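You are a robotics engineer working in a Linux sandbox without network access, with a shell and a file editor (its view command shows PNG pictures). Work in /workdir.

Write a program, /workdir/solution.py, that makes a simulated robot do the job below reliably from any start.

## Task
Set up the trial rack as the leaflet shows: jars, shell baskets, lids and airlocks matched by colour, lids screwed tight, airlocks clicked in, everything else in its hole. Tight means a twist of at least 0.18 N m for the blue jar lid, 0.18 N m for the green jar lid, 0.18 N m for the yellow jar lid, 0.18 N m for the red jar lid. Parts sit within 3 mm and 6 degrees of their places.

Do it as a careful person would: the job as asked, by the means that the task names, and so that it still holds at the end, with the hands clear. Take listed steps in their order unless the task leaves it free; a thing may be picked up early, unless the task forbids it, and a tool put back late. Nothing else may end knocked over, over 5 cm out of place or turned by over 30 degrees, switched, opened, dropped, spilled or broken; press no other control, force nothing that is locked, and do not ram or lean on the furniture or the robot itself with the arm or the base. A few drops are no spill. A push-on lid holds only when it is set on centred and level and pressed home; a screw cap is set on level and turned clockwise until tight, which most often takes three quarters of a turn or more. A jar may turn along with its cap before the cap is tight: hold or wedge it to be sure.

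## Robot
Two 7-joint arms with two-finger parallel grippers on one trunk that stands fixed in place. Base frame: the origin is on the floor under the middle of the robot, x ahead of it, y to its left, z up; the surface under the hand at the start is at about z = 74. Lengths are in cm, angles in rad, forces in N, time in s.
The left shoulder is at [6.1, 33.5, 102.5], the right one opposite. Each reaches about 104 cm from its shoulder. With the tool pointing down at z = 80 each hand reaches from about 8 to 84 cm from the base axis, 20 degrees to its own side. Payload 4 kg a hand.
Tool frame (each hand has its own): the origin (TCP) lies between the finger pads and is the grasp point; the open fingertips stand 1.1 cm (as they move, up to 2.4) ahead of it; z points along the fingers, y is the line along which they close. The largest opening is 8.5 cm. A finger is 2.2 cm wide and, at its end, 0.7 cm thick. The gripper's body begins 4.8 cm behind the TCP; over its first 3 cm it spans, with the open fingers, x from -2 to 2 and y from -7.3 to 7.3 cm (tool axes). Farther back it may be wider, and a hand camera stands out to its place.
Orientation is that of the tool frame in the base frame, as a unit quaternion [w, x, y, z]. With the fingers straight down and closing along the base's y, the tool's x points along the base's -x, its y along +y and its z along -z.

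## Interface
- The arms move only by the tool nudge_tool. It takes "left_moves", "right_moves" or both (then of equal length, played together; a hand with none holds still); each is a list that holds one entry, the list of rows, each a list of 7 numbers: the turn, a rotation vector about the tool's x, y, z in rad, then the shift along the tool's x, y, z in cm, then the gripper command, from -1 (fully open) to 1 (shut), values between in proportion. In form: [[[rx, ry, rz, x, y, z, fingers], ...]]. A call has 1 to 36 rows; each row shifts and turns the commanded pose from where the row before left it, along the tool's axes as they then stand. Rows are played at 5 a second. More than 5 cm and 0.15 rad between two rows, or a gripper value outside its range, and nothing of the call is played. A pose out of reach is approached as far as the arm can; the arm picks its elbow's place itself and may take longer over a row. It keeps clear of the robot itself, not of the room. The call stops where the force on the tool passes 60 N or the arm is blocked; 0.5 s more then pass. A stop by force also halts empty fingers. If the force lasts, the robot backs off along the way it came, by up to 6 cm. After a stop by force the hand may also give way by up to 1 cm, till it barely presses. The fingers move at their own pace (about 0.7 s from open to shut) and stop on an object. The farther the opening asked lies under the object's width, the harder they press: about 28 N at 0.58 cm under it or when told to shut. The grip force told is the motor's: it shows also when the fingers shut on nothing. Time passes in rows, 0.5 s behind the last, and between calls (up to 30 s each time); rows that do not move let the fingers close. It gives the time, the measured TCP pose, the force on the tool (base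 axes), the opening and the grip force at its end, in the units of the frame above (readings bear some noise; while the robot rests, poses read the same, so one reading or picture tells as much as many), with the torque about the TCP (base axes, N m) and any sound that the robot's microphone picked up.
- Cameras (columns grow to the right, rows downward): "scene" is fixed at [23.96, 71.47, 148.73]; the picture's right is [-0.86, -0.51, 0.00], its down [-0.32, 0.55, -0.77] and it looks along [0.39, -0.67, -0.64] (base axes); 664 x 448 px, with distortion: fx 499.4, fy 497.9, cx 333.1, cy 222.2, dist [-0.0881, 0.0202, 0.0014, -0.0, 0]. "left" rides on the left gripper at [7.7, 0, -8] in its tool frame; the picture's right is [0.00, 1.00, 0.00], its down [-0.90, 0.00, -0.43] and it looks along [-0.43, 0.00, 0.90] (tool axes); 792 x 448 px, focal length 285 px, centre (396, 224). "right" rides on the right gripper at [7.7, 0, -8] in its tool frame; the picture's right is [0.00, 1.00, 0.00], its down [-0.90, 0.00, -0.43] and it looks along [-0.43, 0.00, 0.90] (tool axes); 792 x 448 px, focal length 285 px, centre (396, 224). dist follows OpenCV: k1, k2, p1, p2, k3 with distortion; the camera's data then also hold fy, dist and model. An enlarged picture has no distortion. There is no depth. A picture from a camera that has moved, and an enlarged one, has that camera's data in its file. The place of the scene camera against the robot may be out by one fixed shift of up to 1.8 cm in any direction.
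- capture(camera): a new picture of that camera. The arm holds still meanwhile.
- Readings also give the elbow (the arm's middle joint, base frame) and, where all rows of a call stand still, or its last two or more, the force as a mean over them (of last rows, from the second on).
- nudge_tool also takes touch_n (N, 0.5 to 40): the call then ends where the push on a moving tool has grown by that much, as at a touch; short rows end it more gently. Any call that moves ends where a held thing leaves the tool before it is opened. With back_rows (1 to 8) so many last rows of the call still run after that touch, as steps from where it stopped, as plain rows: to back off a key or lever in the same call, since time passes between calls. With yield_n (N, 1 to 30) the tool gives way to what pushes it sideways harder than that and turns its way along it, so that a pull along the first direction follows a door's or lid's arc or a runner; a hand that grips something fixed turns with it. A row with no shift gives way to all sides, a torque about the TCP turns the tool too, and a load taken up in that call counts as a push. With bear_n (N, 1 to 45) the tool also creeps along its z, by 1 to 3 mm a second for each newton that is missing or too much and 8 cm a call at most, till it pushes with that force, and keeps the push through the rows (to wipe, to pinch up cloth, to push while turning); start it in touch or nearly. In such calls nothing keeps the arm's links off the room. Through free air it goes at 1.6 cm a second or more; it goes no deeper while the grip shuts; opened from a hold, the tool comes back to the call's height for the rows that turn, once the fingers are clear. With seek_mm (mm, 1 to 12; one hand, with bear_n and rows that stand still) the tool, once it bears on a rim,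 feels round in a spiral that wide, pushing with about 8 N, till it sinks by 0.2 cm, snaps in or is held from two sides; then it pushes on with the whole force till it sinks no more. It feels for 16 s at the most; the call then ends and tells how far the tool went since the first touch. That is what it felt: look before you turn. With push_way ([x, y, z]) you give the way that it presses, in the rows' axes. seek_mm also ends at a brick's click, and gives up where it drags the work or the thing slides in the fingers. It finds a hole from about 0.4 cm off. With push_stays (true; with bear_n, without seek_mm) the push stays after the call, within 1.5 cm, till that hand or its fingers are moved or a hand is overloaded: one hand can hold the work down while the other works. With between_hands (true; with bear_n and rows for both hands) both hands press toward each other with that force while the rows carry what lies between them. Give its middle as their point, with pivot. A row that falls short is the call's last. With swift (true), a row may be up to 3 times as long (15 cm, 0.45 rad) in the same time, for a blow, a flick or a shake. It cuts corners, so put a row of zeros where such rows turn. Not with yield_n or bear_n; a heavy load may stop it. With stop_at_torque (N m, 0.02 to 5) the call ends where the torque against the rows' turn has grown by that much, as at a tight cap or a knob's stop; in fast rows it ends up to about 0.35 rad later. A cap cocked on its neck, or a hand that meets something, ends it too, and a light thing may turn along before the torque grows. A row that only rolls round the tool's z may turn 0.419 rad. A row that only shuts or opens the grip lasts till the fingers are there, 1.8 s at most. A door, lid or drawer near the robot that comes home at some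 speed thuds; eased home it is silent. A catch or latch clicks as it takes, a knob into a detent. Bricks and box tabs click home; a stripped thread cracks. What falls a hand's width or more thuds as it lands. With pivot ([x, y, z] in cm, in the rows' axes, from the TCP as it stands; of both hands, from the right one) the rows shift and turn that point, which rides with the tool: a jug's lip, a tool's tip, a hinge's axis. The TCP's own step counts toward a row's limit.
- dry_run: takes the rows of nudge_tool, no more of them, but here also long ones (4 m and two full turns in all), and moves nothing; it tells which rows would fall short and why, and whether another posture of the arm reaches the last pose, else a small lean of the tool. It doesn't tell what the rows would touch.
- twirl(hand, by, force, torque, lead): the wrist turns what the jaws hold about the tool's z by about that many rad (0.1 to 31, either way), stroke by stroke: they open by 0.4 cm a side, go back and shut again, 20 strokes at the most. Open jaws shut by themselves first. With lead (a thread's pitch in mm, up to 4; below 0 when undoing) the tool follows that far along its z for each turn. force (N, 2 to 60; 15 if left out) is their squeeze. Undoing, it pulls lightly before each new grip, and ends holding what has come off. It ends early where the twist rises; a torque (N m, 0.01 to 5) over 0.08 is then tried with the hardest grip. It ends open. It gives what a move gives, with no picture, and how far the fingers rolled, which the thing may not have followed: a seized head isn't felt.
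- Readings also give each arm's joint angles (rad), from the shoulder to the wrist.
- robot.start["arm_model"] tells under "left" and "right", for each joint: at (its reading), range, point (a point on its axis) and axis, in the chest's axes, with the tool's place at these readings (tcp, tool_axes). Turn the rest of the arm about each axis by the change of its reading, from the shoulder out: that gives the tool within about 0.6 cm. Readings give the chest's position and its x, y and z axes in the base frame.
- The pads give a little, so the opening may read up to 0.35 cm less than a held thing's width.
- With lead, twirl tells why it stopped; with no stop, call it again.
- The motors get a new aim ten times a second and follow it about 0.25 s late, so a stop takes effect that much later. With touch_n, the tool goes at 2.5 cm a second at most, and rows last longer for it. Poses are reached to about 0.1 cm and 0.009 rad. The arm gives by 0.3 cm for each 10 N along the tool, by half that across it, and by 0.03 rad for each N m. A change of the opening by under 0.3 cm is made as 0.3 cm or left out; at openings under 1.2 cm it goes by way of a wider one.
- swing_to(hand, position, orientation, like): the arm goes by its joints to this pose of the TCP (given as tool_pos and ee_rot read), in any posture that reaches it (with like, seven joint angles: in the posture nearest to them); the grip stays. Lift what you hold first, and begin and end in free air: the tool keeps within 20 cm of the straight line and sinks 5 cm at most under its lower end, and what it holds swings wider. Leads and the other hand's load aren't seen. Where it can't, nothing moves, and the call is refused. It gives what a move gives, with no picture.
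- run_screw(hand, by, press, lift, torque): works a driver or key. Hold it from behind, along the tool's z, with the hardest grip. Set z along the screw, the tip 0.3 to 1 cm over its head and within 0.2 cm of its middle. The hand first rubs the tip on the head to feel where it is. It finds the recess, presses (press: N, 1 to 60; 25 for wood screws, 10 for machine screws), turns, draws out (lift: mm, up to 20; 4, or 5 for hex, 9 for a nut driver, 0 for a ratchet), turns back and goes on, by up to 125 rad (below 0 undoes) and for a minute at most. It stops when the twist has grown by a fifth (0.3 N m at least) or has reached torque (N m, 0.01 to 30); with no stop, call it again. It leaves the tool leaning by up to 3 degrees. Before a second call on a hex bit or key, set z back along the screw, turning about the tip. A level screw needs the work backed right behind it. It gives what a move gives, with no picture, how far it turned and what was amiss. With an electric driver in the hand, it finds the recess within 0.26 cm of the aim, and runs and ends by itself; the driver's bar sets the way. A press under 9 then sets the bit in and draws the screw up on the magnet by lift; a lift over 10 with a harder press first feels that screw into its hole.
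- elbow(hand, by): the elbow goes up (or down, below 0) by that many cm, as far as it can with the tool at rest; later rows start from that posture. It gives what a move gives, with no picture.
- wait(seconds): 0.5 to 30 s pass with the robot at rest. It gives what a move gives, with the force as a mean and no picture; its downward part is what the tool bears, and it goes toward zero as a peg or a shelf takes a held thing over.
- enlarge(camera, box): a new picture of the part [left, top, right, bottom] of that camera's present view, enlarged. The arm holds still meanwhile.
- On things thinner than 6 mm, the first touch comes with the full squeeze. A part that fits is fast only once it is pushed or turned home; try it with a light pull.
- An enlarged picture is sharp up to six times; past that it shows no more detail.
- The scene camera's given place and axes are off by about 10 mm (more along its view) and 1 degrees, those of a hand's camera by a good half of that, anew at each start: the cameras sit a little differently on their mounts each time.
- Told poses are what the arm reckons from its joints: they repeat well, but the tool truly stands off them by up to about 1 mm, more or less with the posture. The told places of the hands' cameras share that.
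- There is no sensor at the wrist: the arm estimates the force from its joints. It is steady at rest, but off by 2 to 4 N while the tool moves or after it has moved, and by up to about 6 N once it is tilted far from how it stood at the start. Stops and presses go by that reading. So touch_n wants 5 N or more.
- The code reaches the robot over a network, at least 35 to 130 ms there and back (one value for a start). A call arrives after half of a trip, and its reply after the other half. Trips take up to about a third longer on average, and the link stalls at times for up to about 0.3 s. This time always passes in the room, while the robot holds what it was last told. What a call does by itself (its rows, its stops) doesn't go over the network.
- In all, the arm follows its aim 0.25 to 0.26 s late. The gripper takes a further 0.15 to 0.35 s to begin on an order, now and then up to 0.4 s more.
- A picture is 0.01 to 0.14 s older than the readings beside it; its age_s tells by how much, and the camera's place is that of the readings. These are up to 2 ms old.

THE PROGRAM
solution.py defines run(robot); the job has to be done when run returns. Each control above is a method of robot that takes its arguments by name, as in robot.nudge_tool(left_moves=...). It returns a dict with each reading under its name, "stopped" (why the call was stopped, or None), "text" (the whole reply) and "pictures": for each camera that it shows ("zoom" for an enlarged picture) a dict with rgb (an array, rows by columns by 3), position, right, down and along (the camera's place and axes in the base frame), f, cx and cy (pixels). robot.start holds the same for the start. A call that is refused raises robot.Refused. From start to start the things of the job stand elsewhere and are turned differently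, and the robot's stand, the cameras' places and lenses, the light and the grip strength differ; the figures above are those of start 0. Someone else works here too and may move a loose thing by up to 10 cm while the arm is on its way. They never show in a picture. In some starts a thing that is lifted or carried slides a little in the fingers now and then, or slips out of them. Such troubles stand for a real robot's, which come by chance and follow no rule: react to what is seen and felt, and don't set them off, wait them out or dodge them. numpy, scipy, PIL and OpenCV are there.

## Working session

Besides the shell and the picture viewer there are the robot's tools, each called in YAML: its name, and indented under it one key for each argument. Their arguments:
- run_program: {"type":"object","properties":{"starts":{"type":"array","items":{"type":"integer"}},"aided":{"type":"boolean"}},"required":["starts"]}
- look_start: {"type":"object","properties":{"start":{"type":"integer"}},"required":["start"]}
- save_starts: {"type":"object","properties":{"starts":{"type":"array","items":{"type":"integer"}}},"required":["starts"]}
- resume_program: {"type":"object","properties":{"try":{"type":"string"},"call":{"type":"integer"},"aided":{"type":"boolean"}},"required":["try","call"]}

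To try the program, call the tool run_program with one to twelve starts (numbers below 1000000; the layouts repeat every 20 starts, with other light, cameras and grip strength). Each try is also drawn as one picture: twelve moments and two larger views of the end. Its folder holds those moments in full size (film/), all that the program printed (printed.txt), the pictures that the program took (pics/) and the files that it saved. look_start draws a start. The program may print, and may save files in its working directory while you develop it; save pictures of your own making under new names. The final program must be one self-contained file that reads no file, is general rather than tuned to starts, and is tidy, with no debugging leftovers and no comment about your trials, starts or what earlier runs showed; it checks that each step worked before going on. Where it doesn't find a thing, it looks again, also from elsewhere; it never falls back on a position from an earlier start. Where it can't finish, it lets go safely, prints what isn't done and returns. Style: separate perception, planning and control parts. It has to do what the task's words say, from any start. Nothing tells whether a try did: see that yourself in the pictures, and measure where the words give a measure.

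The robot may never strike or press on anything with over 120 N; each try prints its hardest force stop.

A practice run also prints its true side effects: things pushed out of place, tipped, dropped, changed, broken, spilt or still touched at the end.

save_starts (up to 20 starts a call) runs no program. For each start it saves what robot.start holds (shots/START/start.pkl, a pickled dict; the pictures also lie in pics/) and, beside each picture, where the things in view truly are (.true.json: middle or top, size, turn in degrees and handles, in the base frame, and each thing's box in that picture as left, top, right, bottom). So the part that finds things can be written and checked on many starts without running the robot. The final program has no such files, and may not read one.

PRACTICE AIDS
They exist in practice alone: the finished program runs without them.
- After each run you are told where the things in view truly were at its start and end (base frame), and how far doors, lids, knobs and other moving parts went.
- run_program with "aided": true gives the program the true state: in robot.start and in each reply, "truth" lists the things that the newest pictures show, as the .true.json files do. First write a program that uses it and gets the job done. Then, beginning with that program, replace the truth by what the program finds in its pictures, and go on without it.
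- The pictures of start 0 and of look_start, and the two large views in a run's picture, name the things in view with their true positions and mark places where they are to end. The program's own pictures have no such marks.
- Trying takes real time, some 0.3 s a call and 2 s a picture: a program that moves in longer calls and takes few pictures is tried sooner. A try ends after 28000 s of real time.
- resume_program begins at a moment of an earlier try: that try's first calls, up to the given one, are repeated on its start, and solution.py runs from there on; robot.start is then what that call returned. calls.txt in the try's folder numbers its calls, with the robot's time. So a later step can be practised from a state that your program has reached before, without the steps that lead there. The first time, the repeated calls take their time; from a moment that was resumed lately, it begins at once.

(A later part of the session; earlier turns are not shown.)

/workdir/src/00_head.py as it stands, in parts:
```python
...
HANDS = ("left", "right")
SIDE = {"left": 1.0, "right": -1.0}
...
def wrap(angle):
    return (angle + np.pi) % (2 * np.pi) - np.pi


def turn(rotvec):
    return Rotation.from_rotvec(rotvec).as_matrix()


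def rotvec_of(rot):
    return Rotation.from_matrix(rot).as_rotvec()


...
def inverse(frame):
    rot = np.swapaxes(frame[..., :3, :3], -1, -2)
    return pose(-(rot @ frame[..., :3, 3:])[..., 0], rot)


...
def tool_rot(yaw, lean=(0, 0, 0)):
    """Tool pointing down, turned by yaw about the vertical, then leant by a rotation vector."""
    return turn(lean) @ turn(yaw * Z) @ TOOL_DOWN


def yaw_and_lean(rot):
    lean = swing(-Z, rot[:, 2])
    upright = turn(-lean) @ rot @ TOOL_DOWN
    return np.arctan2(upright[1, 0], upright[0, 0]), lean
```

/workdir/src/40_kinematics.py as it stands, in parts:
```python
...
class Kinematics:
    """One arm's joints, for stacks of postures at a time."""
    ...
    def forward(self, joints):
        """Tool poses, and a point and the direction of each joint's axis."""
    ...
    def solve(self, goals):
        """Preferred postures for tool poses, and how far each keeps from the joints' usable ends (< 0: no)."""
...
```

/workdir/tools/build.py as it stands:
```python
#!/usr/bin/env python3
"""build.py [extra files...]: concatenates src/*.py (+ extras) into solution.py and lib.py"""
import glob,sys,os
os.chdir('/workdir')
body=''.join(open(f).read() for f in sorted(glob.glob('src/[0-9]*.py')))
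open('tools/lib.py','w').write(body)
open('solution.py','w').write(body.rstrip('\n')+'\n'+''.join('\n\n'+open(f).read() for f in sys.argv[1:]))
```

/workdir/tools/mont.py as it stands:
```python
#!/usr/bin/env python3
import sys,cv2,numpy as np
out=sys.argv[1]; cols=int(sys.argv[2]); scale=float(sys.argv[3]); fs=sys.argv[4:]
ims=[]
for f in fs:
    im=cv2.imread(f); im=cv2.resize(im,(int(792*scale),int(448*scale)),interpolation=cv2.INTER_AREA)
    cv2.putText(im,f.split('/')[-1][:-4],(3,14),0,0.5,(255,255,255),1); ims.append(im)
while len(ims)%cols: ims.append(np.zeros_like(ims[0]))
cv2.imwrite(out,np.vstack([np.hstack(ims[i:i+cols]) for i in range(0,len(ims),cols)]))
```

```bash
cd /workdir && python3 - <<'EOF'
s=open('src/40_kinematics.py').read()
s=s.rstrip('\n')+'''

    def follow(self, joints, path):
        """The postures that the arm takes along a path of tool poses, or None where it would leave its usable range."""
        postures = []
        for goal in path:
            for _ in range(12):
                tools, points, axes = (part[0] for part in self.forward(joints[None]))
                error = np.r_[(goal[:3, 3] - tools[:3, 3]) / 30, rotvec_of(goal[:3, :3] @ tools[:3, :3].T)]
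                if np.linalg.norm(error) < 0.002:
                    break
                jac = np.hstack([np.cross(axes, tools[:3, 3] - points) / 30, axes])
                step = jac @ np.linalg.solve(jac.T @ jac + 1e-5 * np.eye(6), error)
                joints = joints + step / max(1, np.abs(step).max() / 0.15)
            else:
                return None
            if np.any(joints < self.USABLE[:, 0] - 0.08) or np.any(joints > self.USABLE[:, 1] + 0.08):
                return None
            postures.append(joints)
        return np.array(postures)

    def unwound(self, tool):
        """The tool's yaw, counted from the middle of the wrist's range so that paths never cross the wrist's stop."""
        yaw, lean = yaw_and_lean(tool[:3, :3])
        offset = tool[:3, 3] - 31 * tool[:3, 2] - self.shoulder
        middle = np.arctan2(offset[1], offset[0]) + self.side * (np.pi - 0.3)
        return middle + wrap(yaw - middle), lean

    def line(self, start, end, step=4.0, roll=0.14):
        """Tool poses in even steps from one pose to another."""
        (yaw0, lean0), (yaw1, lean1) = self.unwound(start), self.unwound(end)
        shift = end[:3, 3] - start[:3, 3]
        count = int(np.ceil(max(np.linalg.norm(shift) / step,
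                                (abs(yaw1 - yaw0) + np.linalg.norm(lean1 - lean0)) / roll, 1e-6)))
        return [pose(start[:3, 3] + s * shift, tool_rot(yaw0 + s * (yaw1 - yaw0), lean0 + s * (lean1 - lean0)))
                for s in np.arange(1, count + 1) / count]

'''
open('src/40_kinematics.py','w').write(s)
EOF
cat > tools/exp_rig.py <<'EOF'
import pickle, time
def qR(q): return Rotation.from_quat([q[1],q[2],q[3],q[0]]).as_matrix()
def G(w): return float(np.clip(1-2*w/8.5,-1,1))
def TP(p,yaw=0,lean=(0,0,0)): return pose(p,tool_rot(np.radians(yaw),np.radians(lean)))
class H:
    def __init__(s,robot):
        s.r=robot; s.last=robot.start; s.grip={'left':-1,'right':-1}; s.log=[]
        s.cmd={h:s.pose(h) for h in HANDS}; s.k={h:Kinematics(h,robot.start) for h in HANDS}; s.quiet=False
    def pose(s,h): return pose(s.last[h+'_tool_pos'], qR(s.last[h+'_ee_rot']))
    def call(s,name,**kw):
        t=time.time()
        r=getattr(s.r,name)(**kw)
        if 'left_tool_pos' in r: s.last=r
        s.log.append((name,kw,{k:v for k,v in r.items() if k!='pictures'},{c:{k:v for k,v in p.items() if k!='rgb'} for c,p in r.get('pictures',{}).items()}))
        s.dt=time.time()-t; s.save()
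        return r
    def extra(s,r):
        return [l for l in r['text'].split('\n') if not l.startswith(('left_','right_','chest','time_s','left joints','right joints'))]
    def rows(s,h,path):
        out=[]
        for T in path:
            D=inverse(s.cmd[h])@T; s.cmd[h]=T
            out.append([float(x) for x in (*rotvec_of(D[:3,:3]),*D[:3,3],s.grip[h])])
        return out
    def both(s,goals):
        rows={h:s.rows(h,s.k[h].line(s.cmd[h],T)) for h,T in goals.items()}
        n=max(map(len,rows.values()))
        for h in rows: rows[h]+=[[0,0,0,0,0,0,s.grip[h]]]*(n-len(rows[h]))
        for i in range(0,n,36): r=s.call('nudge_tool',**{h+'_moves':[v[i:i+36]] for h,v in rows.items()})
        if s.extra(r): print(s.extra(r)); s.cmd={h:s.pose(h) for h in HANDS}
    def swing(s,h,T):
        q,m=s.k[h].solve(T); x,y,z,w=Rotation.from_matrix(T[:3,:3]).as_quat()
        r=s.call('swing_to',hand=h,position=T[:3,3].tolist(),orientation=[w,x,y,z],like=q[0].tolist())
        s.cmd[h]=s.pose(h); print('swing',h,r['time_s'],np.round(s.cmd[h][:3,3]-T[:3,3],2),np.round(r[h+'_joint angles']-q[0],2),s.extra(r)); s.cmd[h]=T
    def move(s,h,T=None,g=None,step=4.,pad=0,**kw):
        if g is not None: s.grip[h]=g
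        if T is None: T=s.cmd[h]
        elif np.shape(T)==(3,): T=pose(T,s.cmd[h][:3,:3])
        rows=s.rows(h,s.k[h].line(s.cmd[h],T,step))+[[0,0,0,0,0,0,s.grip[h]]]*pad
        for i in range(0,len(rows),36):
            r=s.call('nudge_tool',**{h+'_moves':[rows[i:i+36]]},**kw)
            if s.extra(r): break
        Q=s.pose(h)
        if not s.quiet or s.extra(r) or kw: print(h[0],r['time_s'],Q[:3,3].tolist(),'F',r[h+'_ft_force'],r[h+'_torque'],'o',r[h+'_opening'],r[h+'_grasp_force'],'rt%.1f'%s.dt,s.extra(r) or '')
        if r['stopped'] or kw or np.linalg.norm((Q-T)[:3,3])>.5: s.cmd[h]=Q
        return r
    def save(s): pickle.dump(s.log,open('log.pkl','wb'))
    def cap(s,h): return s.call('capture',camera=h)
    def truth(s,n):
        for t in s.last.get('truth',[]):
            if t['name']==n: print('   TRUTH',n,t['centre'],t['yaw'],t['tilt'],t['foot_top_z'],{k:v for k,v in t.items() if k not in ('name','centre','size','yaw','tilt','foot_top_z','box')} or '')
EOF
cat > tools/exp2.py <<'EOF'
def run(robot):
    h=H(robot); h.quiet=True; cap=h.cap
    def pick(hand,xy,z,yaw,w):
        h.move(hand,TP([*xy,98],yaw),g=G(w+1.4))
        h.move(hand,[*xy,z+5]); cap(hand)
        h.move(hand,[*xy,z],step=1.5)
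        r=h.move(hand,g=1); print('grip',r[hand+'_opening'],r[hand+'_grasp_force'])
        h.move(hand,[*xy,97],step=3)
    def place(hand,P,z,w,name,touch=6,step=0.5):
        h.move(hand,TP([*P,96])); h.move(hand,[*P,z]); cap(hand)
        h.move(hand,[*P,z-9],step=step,touch_n=touch); cap(hand); h.truth(name)
    def leave(hand,w,name):
        h.move(hand,g=G(w+1.2)); h.move(hand,TP([*h.cmd[hand][:2,3],96])); cap(hand); h.truth(name)
    def park(hand): h.move(hand,TP([38,45*SIDE[hand],105],45*SIDE[hand]))
    P=(61.83,-0.75)
    h.swing('right',TP([43,-33,107.7],-10))
    pick('left',(68.5,18.7),80.9,45,5); place('left',P,85,5,'green trial jar'); leave('left',5,'green trial jar'); park('left')
    pick('right',(52.7,-36.4),83.0,-20,4.4); place('right',P,92.5,4.4,'green shell basket'); leave('right',4.4,'green shell basket')
    pick('right',(45.7,-24.9),78.0,0,5.4); place('right',P,89,5.4,'green jar lid')
    r=h.call('twirl',hand='right',by=12,force=15,torque=0.25,lead=3); print(r['text'], h.dt); h.cmd['right']=h.pose('right')
    cap('right'); h.truth('green jar lid');h.truth('green trial jar')
    h.move('right',g=G(6.6)); h.move('right',[*P,95]); h.move('right',TP([*P,95])); cap('right'); h.truth('green jar lid');park('right')
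    pick('left',(62.8,38.8),81.3,30,3); place('left',P,95,3,'green airlock',25,0.3); leave('left',3,'green airlock')
    pick('left',(44.2,-11.6),81.3,0,5.2); place('left',(54.48,-0.5),85.5,5.2,'small pink funnel'); leave('left',5.2,'small pink funnel')
    pick('left',(37.4,2.9),80,0,3.4); place('left',(54.48,-9),85,3.4,'dosing cup'); leave('left',3.4,'dosing cup'); park('left')
    pick('right',(44,-1),81,0,4.5); place('right',(54.48,-17.5),86,4.5,'batch marker'); leave('right',4.5,'batch marker')
    pick('right',(37.4,-31.7),82.5,-10,4.2); place('right',(54.48,8),87.5,4.2,'small vinegar bottle'); leave('right',4.2,'small vinegar bottle'); park('right')
    h.call('enlarge',camera='scene',box=[300,170,420,290])
EOF
tools/build.py tools/exp_rig.py tools/exp2.py
```

```text
(no output)
```

run_program:
  starts: [0]
  aided: true

```text
start 0: the program ran to its end; ended at 220 s after 121 calls; force stops 0; side effects: none; picture: runs/006_start0/film.png
truly, at the start (base frame, cm): blue trial jar middle [64.9, -31.4, 78.9], turned -2.0 degrees; blue shell basket middle [52.8, 35.5, 78.5], turned -124.0 degrees; green trial jar middle [68.5, 18.7, 78.9], turned 135.0 degrees; green shell basket middle [52.7, -36.4, 78.5], turned 172.0 degrees; yellow trial jar middle [63.0, 26.0, 78.9], turned -90.0 degrees; yellow shell basket middle [54.5, -28.0, 78.5], turned -90.0 degrees; red trial jar middle [71.3, -41.6, 78.5], turned -31.0 degrees; red shell basket middle [55.0, 26.0, 78.5], turned -90.0 degrees; small vinegar bottle middle [37.4, -31.7, 79.6], turned 88.0 degrees; small pink funnel middle [44.2, -11.6, 77.8], turned -45.0 degrees; dosing cup middle [37.4, 2.9, 77.2], turned 126.0 degrees; batch marker middle [44.0, -1.0, 77.9], turned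 -90.0 degrees; blue jar lid middle [41.9, 26.0, 76.8], turned 57.0 degrees; blue airlock middle [70.1, -49.9, 77.1], turned 175.0 degrees; green jar lid middle [45.7, -24.9, 76.8], turned -173.0 degrees; green airlock middle [62.8, 38.8, 78.0], turned -149.0 degrees
truly, at the end (base frame, cm): blue trial jar middle [64.9, -31.4, 78.9], turned -2.0 degrees; blue shell basket middle [52.8, 35.5, 78.5], turned -124.0 degrees; green trial jar middle [62.1, -0.7, 79.7], turned 90.0 degrees; green shell basket middle [62.0, -0.7, 81.5], turned -168.0 degrees; yellow trial jar middle [63.0, 26.0, 78.9], turned -90.0 degrees; yellow shell basket middle [54.5, -28.0, 78.5], turned -90.0 degrees; red trial jar middle [71.3, -41.6, 78.5], turned -31.0 degrees; red shell basket middle [55.0, 26.0, 78.5], turned -90.0 degrees; small pink funnel middle [54.5, -0.5, 78.8], turned -45.0 degrees; dosing cup middle [54.5, -9.0, 78.0], turned 127.0 degrees; batch marker middle [57.3, -17.5, 78.2], turned -89.0 degrees; blue jar lid middle [41.9, 26.0, 76.8], turned 57.0 degrees; blue airlock middle [70.1, -49.9, 77.1], turned 175.0 degrees; green jar lid middle [62.1, -0.7, 84.4], turned 7.0 degrees; green airlock middle [62.1, -0.7, 88.4], turned -179.0 degrees; yellow jar lid middle [44.7, -39.5, 76.8], turned -160.0 degrees
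75, 0.979, -0.127, 0.904, 0.119, 1.269, 0.393]
right_elbow: [37.3, -17.51, 126.01]
chest position: [0.01, 0.0, 102.48]
chest axes: [[1.0, 0.0, 0.0], [0.0, 1.0, 0.0], [0.0, 0.0, 1.0]]
fingers rolled: 9.233
strokes: 5
stopped: the twist at the wrist rose to the torque asked for 76.40585279464722
   TRUTH green jar lid [62.0, -0.8, 84.4] 7.0 0 [82.5, 86.3] 
   TRUTH green trial jar [62.0, -0.8, 79.7] 90.0 0 [75.7, 83.7] 
   TRUTH green jar lid [62.0, -0.8, 84.4] 7.0 0 [82.5, 86.3] 
grip 2.99 27.3
l 134.5 [62.14, -0.81, 89.89] F [-0.2, 1.5, -1.2] [-0.37, -0.16, -0.03] o 2.97 27.8 rt10.2 ['heard: snap', "stopped in row 25 (left hand): the force on the tool changed by as much as was asked; the commanded pose now lies on the row's line, as far along as the tool got"]
   TRUTH green airlock [62.1, -0.8, 88.6] -179.0 1 [85.5, 91.7] 
   TRUTH green airlock [62.1, -0.7, 88.4] -179.0 0 [85.3, 91.5] 
grip 5.19 28.2
l 150.8 [54.49, -0.5, 82.5] F [-0.3, 0.7, 0.6] [-0.13, -0.23, 0.12] o 5.19 27.5 rt3.8 ["stopped in row 9 (left hand): the force on the tool changed by as much as was asked; the commanded pose now lies on the row's line, as far along as the tool got"]
   TRUTH small pink funnel [54.5, -0.5, 78.8] -45.0 0 [75.9, 81.7] 
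   TRUTH small pink funnel [54.5, -0.5, 78.8] -45.0 0 [75.9, 81.7] 
grip 3.37 28.3
l 168.6 [54.52, -9.05, 80.77] F [-0.8, 2.1, 0.9] [-0.3, -0.28, -0.03] o 3.37 27.7 rt4.9 ["stopped in row 11 (left hand): the force on the tool changed by as much as was asked; the commanded pose now lies on the row's line, as far along as the tool got"]
   TRUTH dosing cup [54.6, -9.1, 78.0] 127.0 0 [75.7, 80.3] 
   TRUTH dosing cup [54.5, -9.0, 78.0] 127.0 0 [75.7, 80.3] 
grip 4.51 27.8
r 192.9 [54.48, -17.53, 84.02] F [-0.9, 1.4, 0.6] [-0.08, -0.2, 0.51] o 4.49 27.9 rt3.7 ["stopped in row 6 (right hand): the force on the tool changed by as much as was asked; the commanded pose now lies on the row's line, as far along as the tool got"]
   TRUTH batch marker [54.4, -17.5, 80.9] -90.0 1 [77.9, 83.9] 
   TRUTH batch marker [57.3, -17.5, 78.2] -89.0 90 [77.9, 78.5] 
grip 4.16 27.4
r 212.8 [54.62, 8.05, 83.32] F [-2.3, -0.8, 1.8] [-0.01, -0.44, 0.33] o 4.16 27.7 rt5.2 ["stopped in row 11 (right hand): the force on the tool changed by as much as was asked; the commanded pose now lies on the row's line, as far along as the tool got"]
   TRUTH small vinegar bottle [54.5, 8.1, 80.5] 97.0 0 [75.7, 85.2] 
   TRUTH small vinegar bottle [54.5, 8.1, 80.4] 97.0 0 [75.7, 85.2]
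```

```bash
cd /workdir; grep -v '^\(left\|chest\|time\)[_ ]' runs/006_start0/printed.txt | cut -c1-330 | awk 'length>0' | head -40
```

```text
swing right 7.4 [0.   0.02 0.  ] [ 0.02 -0.    0.02  0.   -0.   -0.    0.01] []
grip 4.99 27.8
l 21.6 [61.91, -0.76, 81.72] F [-1.1, 0.8, 1.8] [-0.09, -0.2, 0.19] o 4.99 28.0 rt6.3 ["stopped in row 9 (left hand): the force on the tool changed by as much as was asked; the commanded pose now lies on the row's line, as far along as the tool got"]
   TRUTH green trial jar [61.9, -0.8, 79.7] 90.0 0 [75.7, 83.7] 
   TRUTH green trial jar [61.9, -0.8, 79.7] 90.0 0 [75.7, 83.7] 
grip 4.31 27.1
r 43.2 [61.81, -0.72, 86.07] F [-1.0, 0.2, 2.0] [-0.09, -0.14, 0.23] o 4.31 27.7 rt7.5 ["stopped in row 15 (right hand): the force on the tool changed by as much as was asked; the commanded pose now lies on the row's line, as far along as the tool got"]
   TRUTH green shell basket [61.8, -0.7, 81.5] -168.0 0 [77.9, 85.1] 
   TRUTH green shell basket [61.8, -0.7, 81.5] -168.0 0 [77.9, 85.1] 
grip 5.37 28.1
r 60.6 [61.83, -0.74, 86.21] F [-0.9, 0.8, 1.3] [-0.05, -0.05, 0.35] o 5.37 27.7 rt4.4 ["stopped in row 8 (right hand): the force on the tool changed by as much as was asked; the commanded pose now lies on the row's line, as far along as the tool got"]
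   TRUTH green jar lid [62.0, -0.7, 85.0] -172.0 0 [83.1, 87.0] 
right_tool_pos: [61.96, -0.8, 85.63]
right_ee_rot: [0.004, 0.883, 0.469, -0.003]
right_ft_force: [-1.6, -0.7, 0.7]
right_mean force: [-1.61, -0.66, 0.59]
right_torque: [0.21, -0.35, 0.47]
right_opening: 6.69
right_grasp_force: 0.1
right_joint angles: [0.475, 0.979, -0.127, 0.904, 0.119, 1.269, 0.393]
right_elbow: [37.3, -17.51, 126.01]
fingers rolled: 9.233
strokes: 5
stopped: the twist at the wrist rose to the torque asked for 76.40585279464722
   TRUTH green jar lid [62.0, -0.8, 84.4] 7.0 0 [82.5, 86.3] 
   TRUTH green trial jar [62.0, -0.8, 79.7] 90.0 0 [75.7, 83.7] 
   TRUTH green jar lid [62.0, -0.8, 84.4] 7.0 0 [82.5, 86.3] 
grip 2.99 27.3
l 134.5 [62.14, -0.81, 89.89] F [-0.2, 1.5, -1.2] [-0.37, -0.16, -0.03] o 2.97 27.8 rt10.2 ['heard: snap', "stopped in row 25 (left hand): the force on the tool changed by as much as was asked; the commanded pose now lies on the row's line, as far along as the tool got"]
   TRUTH green airlock [62.1, -0.8, 88.6] -179.0 1 [85.5, 91.7] 
   TRUTH green airlock [62.1, -0.7, 88.4] -179.0 0 [85.3, 91.5] 
grip 5.19 28.2
l 150.8 [54.49, -0.5, 82.5] F [-0.3, 0.7, 0.6] [-0.13, -0.23, 0.12] o 5.19 27.5 rt3.8 ["stopped in row 9 (left hand): the force on the tool changed by as much as was asked; the commanded pose now lies on the row's line, as far along as the tool got"]
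   TRUTH small pink funnel [54.5, -0.5, 78.8] -45.0 0 [75.9, 81.7] 
   TRUTH small pink funnel [54.5, -0.5, 78.8] -45.0 0 [75.9, 81.7] 
grip 3.37 28.3
l 168.6 [54.52, -9.05, 80.77] F [-0.8, 2.1, 0.9] [-0.3, -0.28, -0.03] o 3.37 27.7 rt4.9 ["stopped in row 11 (left hand): the force on the tool changed by as much as was asked; the commanded pose now lies on the row's line, as far along as the tool got"]
   TRUTH dosing cup [54.6, -9.1, 78.0] 127.0 0 [75.7, 80.3] 
   TRUTH dosing cup [54.5, -9.0, 78.0] 127.0 0 [75.7, 80.3] 
grip 4.51 27.8
```

```bash
cd /workdir/runs/006_start0/pics; ls *.png | tr '\n' ' '; f=($(ls *.png | tail -n +4)); /workdir/tools/mont.py /tmp/a.png 2 1 ${f[5]} ${f[9]} ${f[12]} ${f[14]} ${f[15]} ${f[18]} ${f[26]} ${f[-1]}
```

```text
000_left.png 000_right.png 000_scene.png 005_left.png 012_left.png 015_left.png 019_left.png 024_right.png 031_right.png 034_right.png 037_right.png 041_right.png 048_right.png 051_right.png 054_right.png 059_right.png 064_left.png 071_left.png 074_left.png 077_left.png 080_left.png 087_left.png 090_left.png 093_left.png 096_left.png 103_left.png 105_left.png 109_left.png 114_right.png 121_right.png 123_right.png 126_right.png 129_right.png 136_right.png 138_right.png 142_right.png 144_zoom.png 
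```

View /tmp/a.png

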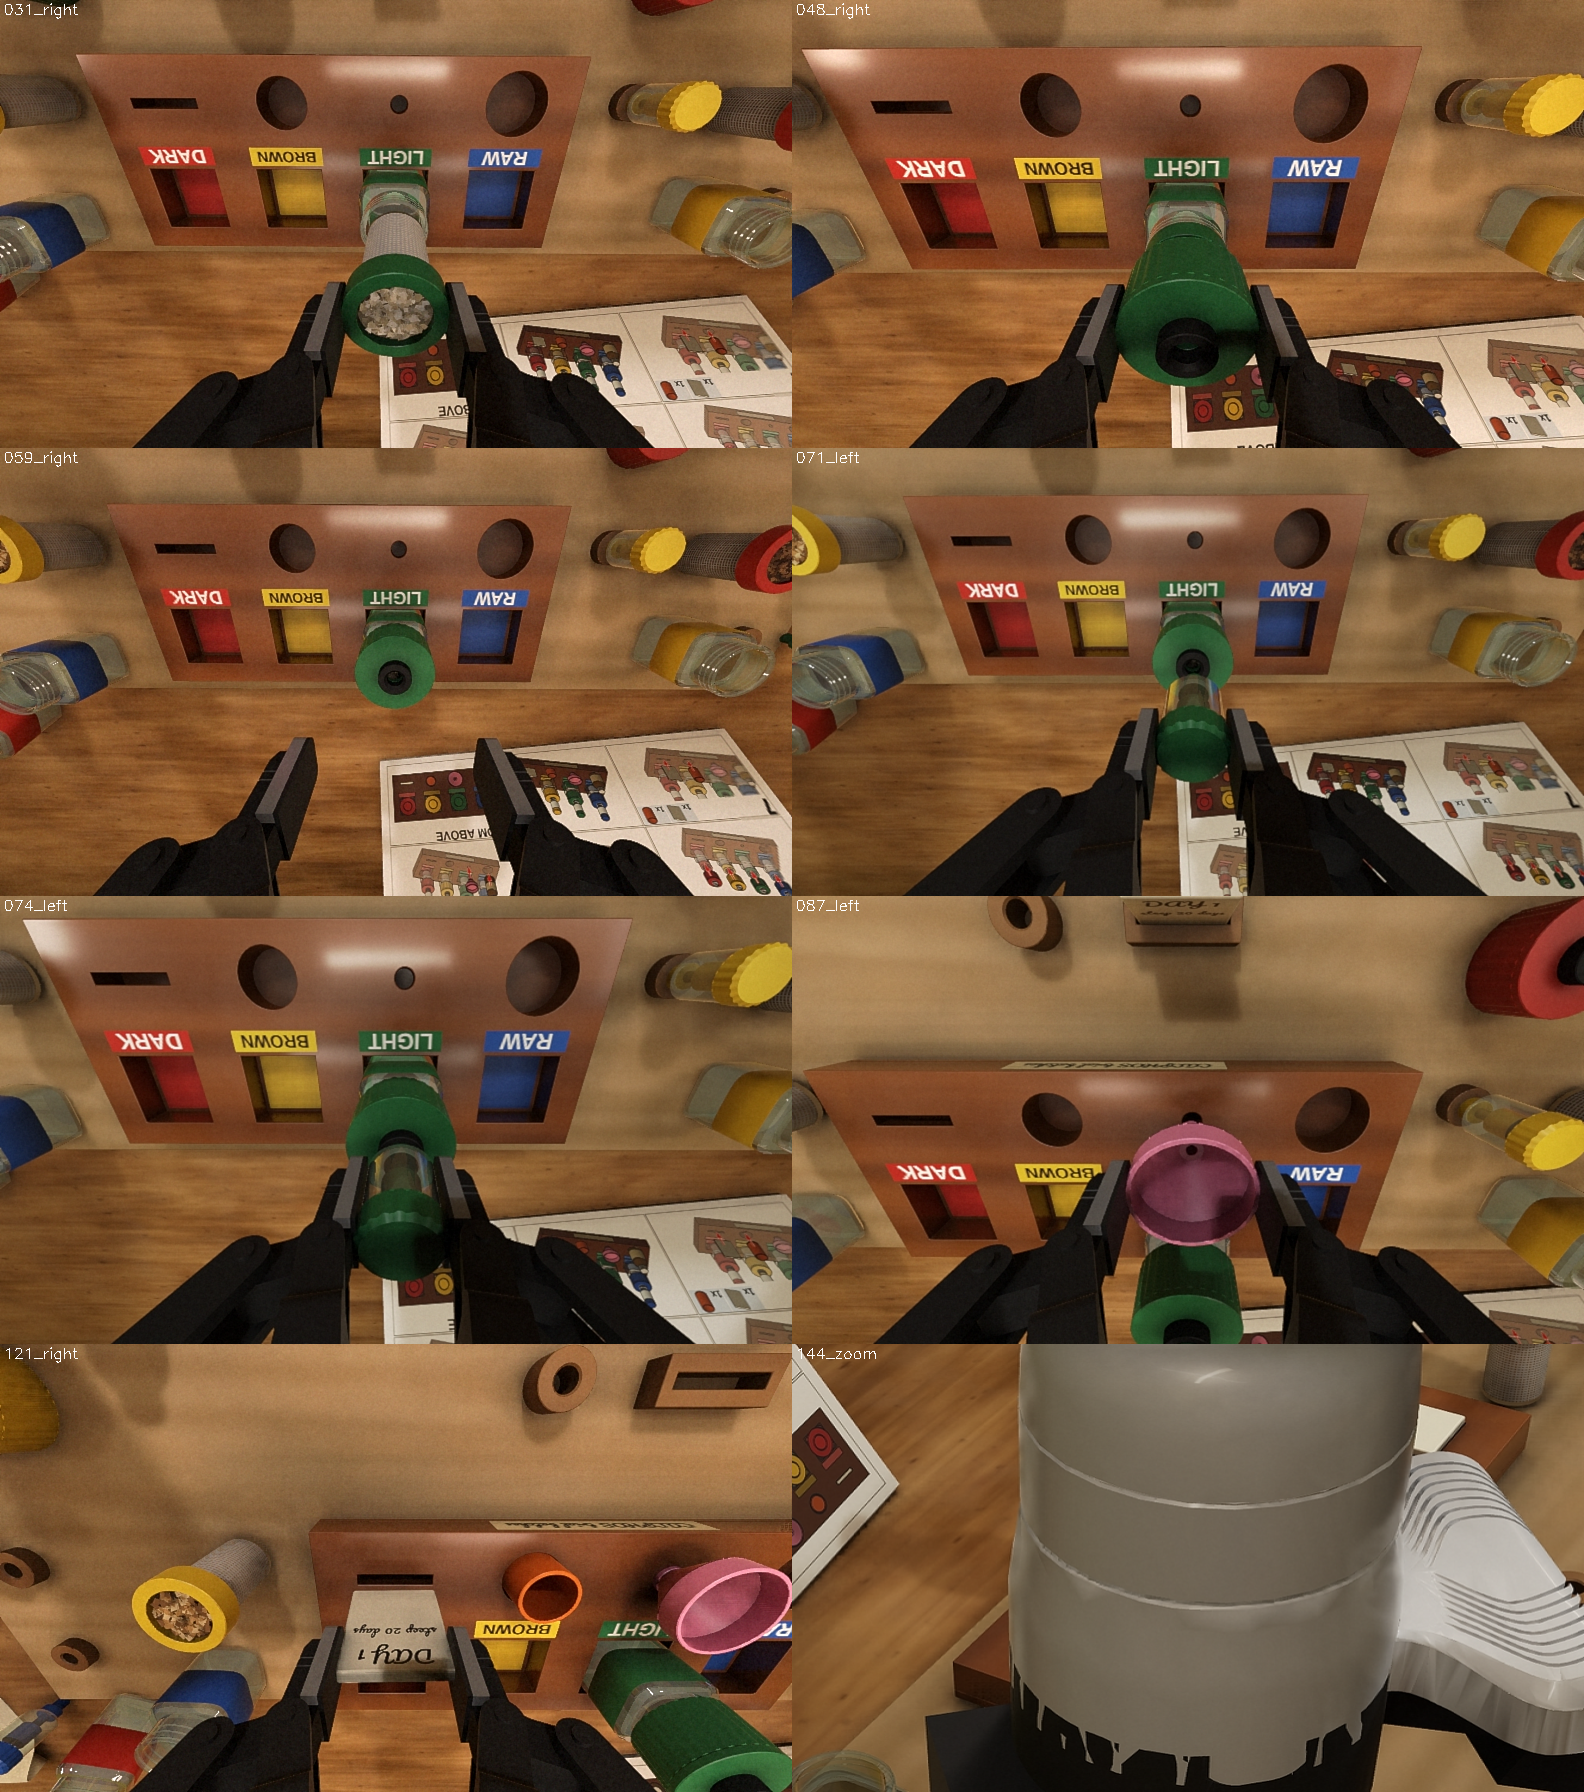

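```bash
cd /workdir; cat > tools/exp3.py <<'EOF'
SURVEY=[(-12,18,5,0,0),(-1,19,10,15,0),(-3,40,25,5,0),(-18,38,60,-10,0),(-4,28,100,-25,0),(0,20,175,-10,0)]
def run(robot):
    h=H(robot)
    m=[t for t in robot.start['truth'] if t['name']=='batch marker'][0]['centre']
    xr,yr=m[0]+14.8,m[1]-4
    for hand in HANDS:
        q,_=h.k[hand].solve(h.cmd[hand])
        if np.abs(q[0]-robot.start[hand+'_joint angles']).max()>0.5:
            p=h.cmd[hand][:3,3].copy(); p[2]=106
            h.swing(hand,TP(p,SIDE[hand]*15))
        h.grip[hand]=G(1.4)
    for dx,dy,yaw,pitch,_ in SURVEY:
        goals={}
        for hand in HANDS:
            s=SIDE[hand]
            T=pose([xr+dx,yr+s*dy,101],tool_rot(np.radians(s*yaw))@turn(-np.radians(pitch)*Y))
            for k in range(30):
                q,mg=h.k[hand].solve(T)
                if mg[0]>0.05: break
                if abs(q[0,6])>2.7: T[:3,:3]=turn(s*0.08*Z)@T[:3,:3]
                else: T[0,3]-=1
            goals[hand]=T
        h.both(goals)
        for hand in HANDS: h.cap(hand)
EOF
tools/build.py tools/exp_rig.py tools/exp3.py
```

```text
(no output)
```

run_program:
  starts: [20,21,22,23]
  aided: true

```text
start 20: the program ran to its end; ended at 30 s after 19 calls; force stops 0; side effects: none; picture: runs/007_start20/film.png
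truly, at the start (base frame, cm): blue trial jar middle [64.9, -31.4, 78.9], turned -2.0 degrees; blue shell basket middle [52.8, 35.5, 78.5], turned -124.0 degrees; green trial jar middle [68.5, 18.7, 78.9], turned 135.0 degrees; green shell basket middle [52.7, -36.4, 78.5], turned 172.0 degrees; yellow trial jar middle [63.0, 26.0, 78.9], turned -90.0 degrees; yellow shell basket middle [54.5, -28.0, 78.5], turned -90.0 degrees; red trial jar middle [71.3, -41.6, 78.5], turned -31.0 degrees; red shell basket middle [55.0, 26.0, 78.5], turned -90.0 degrees; small vinegar bottle middle [37.4, -31.7, 79.6], turned 88.0 degrees; small pink funnel middle [44.2, -11.6, 77.8], turned -45.0 degrees; dosing cup middle [37.4, 2.9, 77.2], turned 126.0 degrees; batch marker middle [44.0, -1.0, 77.9], turned -90.0 degrees; blue jar lid middle [41.9, 26.0, 76.8], turned 57.0 degrees; blue airlock middle [70.1, -49.9, 77.1], turned 175.0 degrees; green jar lid middle [45.7, -24.9, 76.8], turned -173.0 degrees; green airlock middle [62.8, 38.8, 78.0], turned -149.0 degrees
truly, at the end (base frame, cm): blue trial jar middle [64.9, -31.4, 78.9], turned -2.0 degrees; blue shell basket middle [52.8, 35.5, 78.5], turned -124.0 degrees; green trial jar middle [68.5, 18.7, 78.9], turned 135.0 degrees; green shell basket middle [52.7, -36.4, 78.5], turned 172.0 degrees; yellow trial jar middle [63.0, 26.0, 78.9], turned -90.0 degrees; yellow shell basket middle [54.5, -28.0, 78.5], turned -90.0 degrees; red trial jar middle [71.3, -41.6, 78.5], turned -31.0 degrees; red shell basket middle [55.0, 26.0, 78.5], turned -90.0 degrees; small vinegar bottle middle [37.4, -31.7, 79.6], turned 88.0 degrees; small pink funnel middle [44.2, -11.6, 77.8], turned -45.0 degrees; dosing cup middle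 [37.4, 2.9, 77.2], turned 126.0 degrees; batch marker middle [44.0, -1.0, 77.9], turned -90.0 degrees; blue jar lid middle [41.9, 26.0, 76.8], turned 57.0 degrees; blue airlock middle [70.1, -49.9, 77.1], turned 175.0 degrees; green jar lid middle [45.7, -24.9, 76.8], turned -173.0 degrees; green airlock middle [62.8, 38.8, 78.0], turned -149.0 degrees
swing right 16.2 [ 0.03 -0.04  0.06] [ 0.02  0.    0.03 -0.01 -0.01  0.01  0.01] []

start 21: the program ran to its end; ended at 15 s after 19 calls; force stops 0; side effects: none; picture: runs/007_start21/film.png
truly, at the start (base frame, cm): blue trial jar middle [65.3, -22.6, 78.9], turned 83.0 degrees; blue shell basket middle [57.1, 43.5, 78.5], turned 39.0 degrees; green trial jar middle [65.9, 22.5, 78.9], turned -152.0 degrees; green shell basket middle [55.0, -31.0, 78.5], turned -90.0 degrees; yellow trial jar middle [73.2, 32.0, 78.2], turned 89.0 degrees; yellow shell basket middle [54.5, -23.0, 78.5], turned -90.0 degrees; red trial jar middle [63.0, -31.0, 78.9], turned -90.0 degrees; red shell basket middle [55.9, 35.9, 78.5], turned -119.0 degrees; small vinegar bottle middle [51.6, -41.6, 79.6], turned -28.0 degrees; small pink funnel middle [38.6, 1.5, 77.8], turned -159.0 degrees; dosing cup middle [37.8, 10.5, 77.2], turned -122.0 degrees; batch marker middle [44.0, 4.0, 77.9], turned -90.0 degrees; blue jar lid middle [43.7, 29.2, 76.8], turned 156.0 degrees; blue airlock middle [63.0, -39.0, 78.0], turned -90.0 degrees; green jar lid middle [41.8, -15.0, 76.8], turned -5.0 degrees; green airlock middle [63.0, 39.0, 78.0], turned -90.0 degrees
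truly, at the end (base frame, cm): blue trial jar middle [65.3, -22.6, 78.9], turned 83.0 degrees; blue shell basket middle [57.1, 43.5, 78.5], turned 39.0 degrees; green trial jar middle [65.9, 22.5, 78.9], turned -152.0 degrees; green shell basket middle [55.0, -31.0, 78.5], turned -90.0 degrees; yellow trial jar middle [73.2, 32.0, 78.2], turned 89.0 degrees; yellow shell basket middle [54.5, -23.0, 78.5], turned -90.0 degrees; red trial jar middle [63.0, -31.0, 78.9], turned -90.0 degrees; red shell basket middle [55.9, 35.9, 78.5], turned -119.0 degrees; small vinegar bottle middle [51.6, -41.6, 79.6], turned -28.0 degrees; small pink funnel middle [38.6, 1.5, 77.8], turned -159.0 degrees; dosing cup middle [37.8, 10.5, 77.2], turned -122.0 degrees; batch marker middle [44.0, 4.0, 77.9], turned -90.0 degrees; blue jar lid middle [43.7, 29.2, 76.8], turned 156.0 degrees; blue airlock middle [63.0, -39.0, 78.0], turned -90.0 degrees; green jar lid middle [41.8, -15.0, 76.8], turned -5.0 degrees; green airlock middle [63.0, 39.0, 78.0], turned -90.0 degrees
swing right 2.2 [ 0.01  0.   -0.01] [-0.  0. -0. -0.  0.  0. -0.] []

start 22: the program ran to its end; ended at 17 s after 19 calls; force stops 0; side effects: none; picture: runs/007_start22/film.png
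truly, at the start (base frame, cm): blue trial jar middle [63.0, -28.0, 78.9], turned -90.0 degrees; blue shell basket middle [53.1, 42.8, 76.0], turned 13.0 degrees; green trial jar middle [63.0, 18.0, 78.9], turned -90.0 degrees; green shell basket middle [57.9, -41.5, 78.5], turned 88.0 degrees; yellow trial jar middle [64.8, 28.5, 78.9], turned 135.0 degrees; yellow shell basket middle [54.5, -28.0, 78.5], turned -90.0 degrees; red trial jar middle [68.3, -37.6, 78.9], turned -149.0 degrees; red shell basket middle [54.7, 28.3, 78.5], turned -120.0 degrees; small vinegar bottle middle [37.2, -40.5, 79.6], turned 28.0 degrees; small pink funnel middle [38.0, -10.9, 77.8], turned 68.0 degrees; dosing cup middle [45.9, 7.1, 77.2], turned -86.0 degrees; batch marker middle [44.0, -1.0, 77.9], turned -90.0 degrees; blue jar lid middle [35.6, 26.9, 76.5], turned -56.0 degrees; blue airlock middle [67.3, -47.0, 78.0], turned -161.0 degrees; green jar lid middle [43.6, -23.2, 76.8], turned -157.0 degrees; green airlock middle [60.7, 38.1, 78.0], turned -11.0 degrees
truly, at the end (base frame, cm): blue trial jar middle [63.0, -28.0, 78.9], turned -90.0 degrees; blue shell basket middle [53.1, 42.8, 76.0], turned 13.0 degrees; green trial jar middle [63.0, 18.0, 78.9], turned -90.0 degrees; green shell basket middle [57.9, -41.5, 78.5], turned 88.0 degrees; yellow trial jar middle [64.8, 28.5, 78.9], turned 135.0 degrees; yellow shell basket middle [54.5, -28.0, 78.5], turned -90.0 degrees; red trial jar middle [68.3, -37.6, 78.9], turned -149.0 degrees; red shell basket middle [54.7, 28.3, 78.5], turned -120.0 degrees; small vinegar bottle middle [37.2, -40.5, 79.6], turned 28.0 degrees; small pink funnel middle [38.0, -10.9, 77.8], turned 68.0 degrees; dosing cup middle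 [45.9, 7.1, 77.2], turned -86.0 degrees; batch marker middle [44.0, -1.0, 77.9], turned -90.0 degrees; blue jar lid middle [35.6, 26.9, 76.5], turned -56.0 degrees; blue airlock middle [67.3, -47.0, 78.0], turned -161.0 degrees; green jar lid middle [43.6, -23.2, 76.8], turned -157.0 degrees; green airlock middle [60.7, 38.1, 78.0], turned -11.0 degrees
swing right 2.6 [ 0.03 -0.03  0.02] [ 0.  0.  0. -0. -0.  0.  0.] []

start 23: the program ran to its end; ended at 15 s after 19 calls; force stops 0; side effects: none; picture: runs/007_start23/film.png
truly, at the start (base frame, cm): blue trial jar middle [63.0, -23.0, 78.9], turned -90.0 degrees; blue shell basket middle [53.3, 43.1, 78.5], turned 43.0 degrees; green trial jar middle [63.0, 23.0, 78.9], turned -90.0 degrees; green shell basket middle [55.0, -31.0, 78.5], turned -90.0 degrees; yellow trial jar middle [66.5, 30.4, 78.9], turned 55.0 degrees; yellow shell basket middle [53.4, -22.0, 78.5], turned 138.0 degrees; red trial jar middle [67.4, -32.8, 78.9], turned -156.0 degrees; red shell basket middle [55.0, 31.0, 78.5], turned -90.0 degrees; small vinegar bottle middle [40.1, -8.9, 79.6], turned -8.0 degrees; small pink funnel middle [37.2, 9.1, 77.8], turned -9.0 degrees; dosing cup middle [48.3, -1.2, 77.2], turned 81.0 degrees; batch marker middle [44.0, 4.0, 77.9], turned -90.0 degrees; blue jar lid middle [45.4, 26.8, 76.8], turned -178.0 degrees; blue airlock middle [76.4, -42.9, 75.4], turned -87.0 degrees; green jar lid middle [38.0, -27.9, 76.8], turned 106.0 degrees; green airlock middle [70.1, 39.3, 77.1], turned 85.0 degrees
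truly, at the end (base frame, cm): blue trial jar middle [63.0, -23.0, 78.9], turned -90.0 degrees; blue shell basket middle [53.3, 43.1, 78.5], turned 43.0 degrees; green trial jar middle [63.0, 23.0, 78.9], turned -90.0 degrees; green shell basket middle [55.0, -31.0, 78.5], turned -90.0 degrees; yellow trial jar middle [66.5, 30.4, 78.9], turned 55.0 degrees; yellow shell basket middle [53.4, -22.0, 78.5], turned 138.0 degrees; red trial jar middle [67.4, -32.8, 78.9], turned -156.0 degrees; red shell basket middle [55.0, 31.0, 78.5], turned -90.0 degrees; small vinegar bottle middle [40.1, -8.9, 79.6], turned -8.0 degrees; small pink funnel middle [37.2, 9.1, 77.8], turned -9.0 degrees; dosing cup middle [48.3, -1.2, 77.2], turned 81.0 degrees; batch marker middle [44.0, 4.0, 77.9], turned -90.0 degrees; blue jar lid middle [45.4, 26.8, 76.8], turned -178.0 degrees; blue airlock middle [76.4, -42.9, 75.4], turned -87.0 degrees; green jar lid middle [38.0, -27.9, 76.8], turned 106.0 degrees; green airlock middle [70.1, 39.3, 77.1], turned 85.0 degrees
swing right 2.2 [-0.04  0.03  0.01] [ 0.    0.   -0.01 -0.    0.01  0.01 -0.01] []
```

```bash
cd /workdir; ls -la --time-style=full-iso runs/*start2?/log.pkl runs/*start2?/pics/000_left.png
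```

```text
-rw-r--r-- 1 agent agent  69151 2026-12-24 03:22:44.182193141 +0000 runs/007_start20/log.pkl
-rw-r--r-- 1 agent agent 450556 1970-01-01 00:00:00.000000000 +0000 runs/007_start20/pics/000_left.png
-rw-r--r-- 1 agent agent  69110 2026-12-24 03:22:32.187681905 +0000 runs/007_start21/log.pkl
-rw-r--r-- 1 agent agent 536639 1970-01-01 00:00:00.000000000 +0000 runs/007_start21/pics/000_left.png
-rw-r--r-- 1 agent agent  69117 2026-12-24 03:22:35.939639041 +0000 runs/007_start22/log.pkl
-rw-r--r-- 1 agent agent 483696 1970-01-01 00:00:00.000000000 +0000 runs/007_start22/pics/000_left.png
-rw-r--r-- 1 agent agent  69074 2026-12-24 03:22:37.691378208 +0000 runs/007_start23/log.pkl
-rw-r--r-- 1 agent agent 464979 1970-01-01 00:00:00.000000000 +0000 runs/007_start23/pics/000_left.png
```

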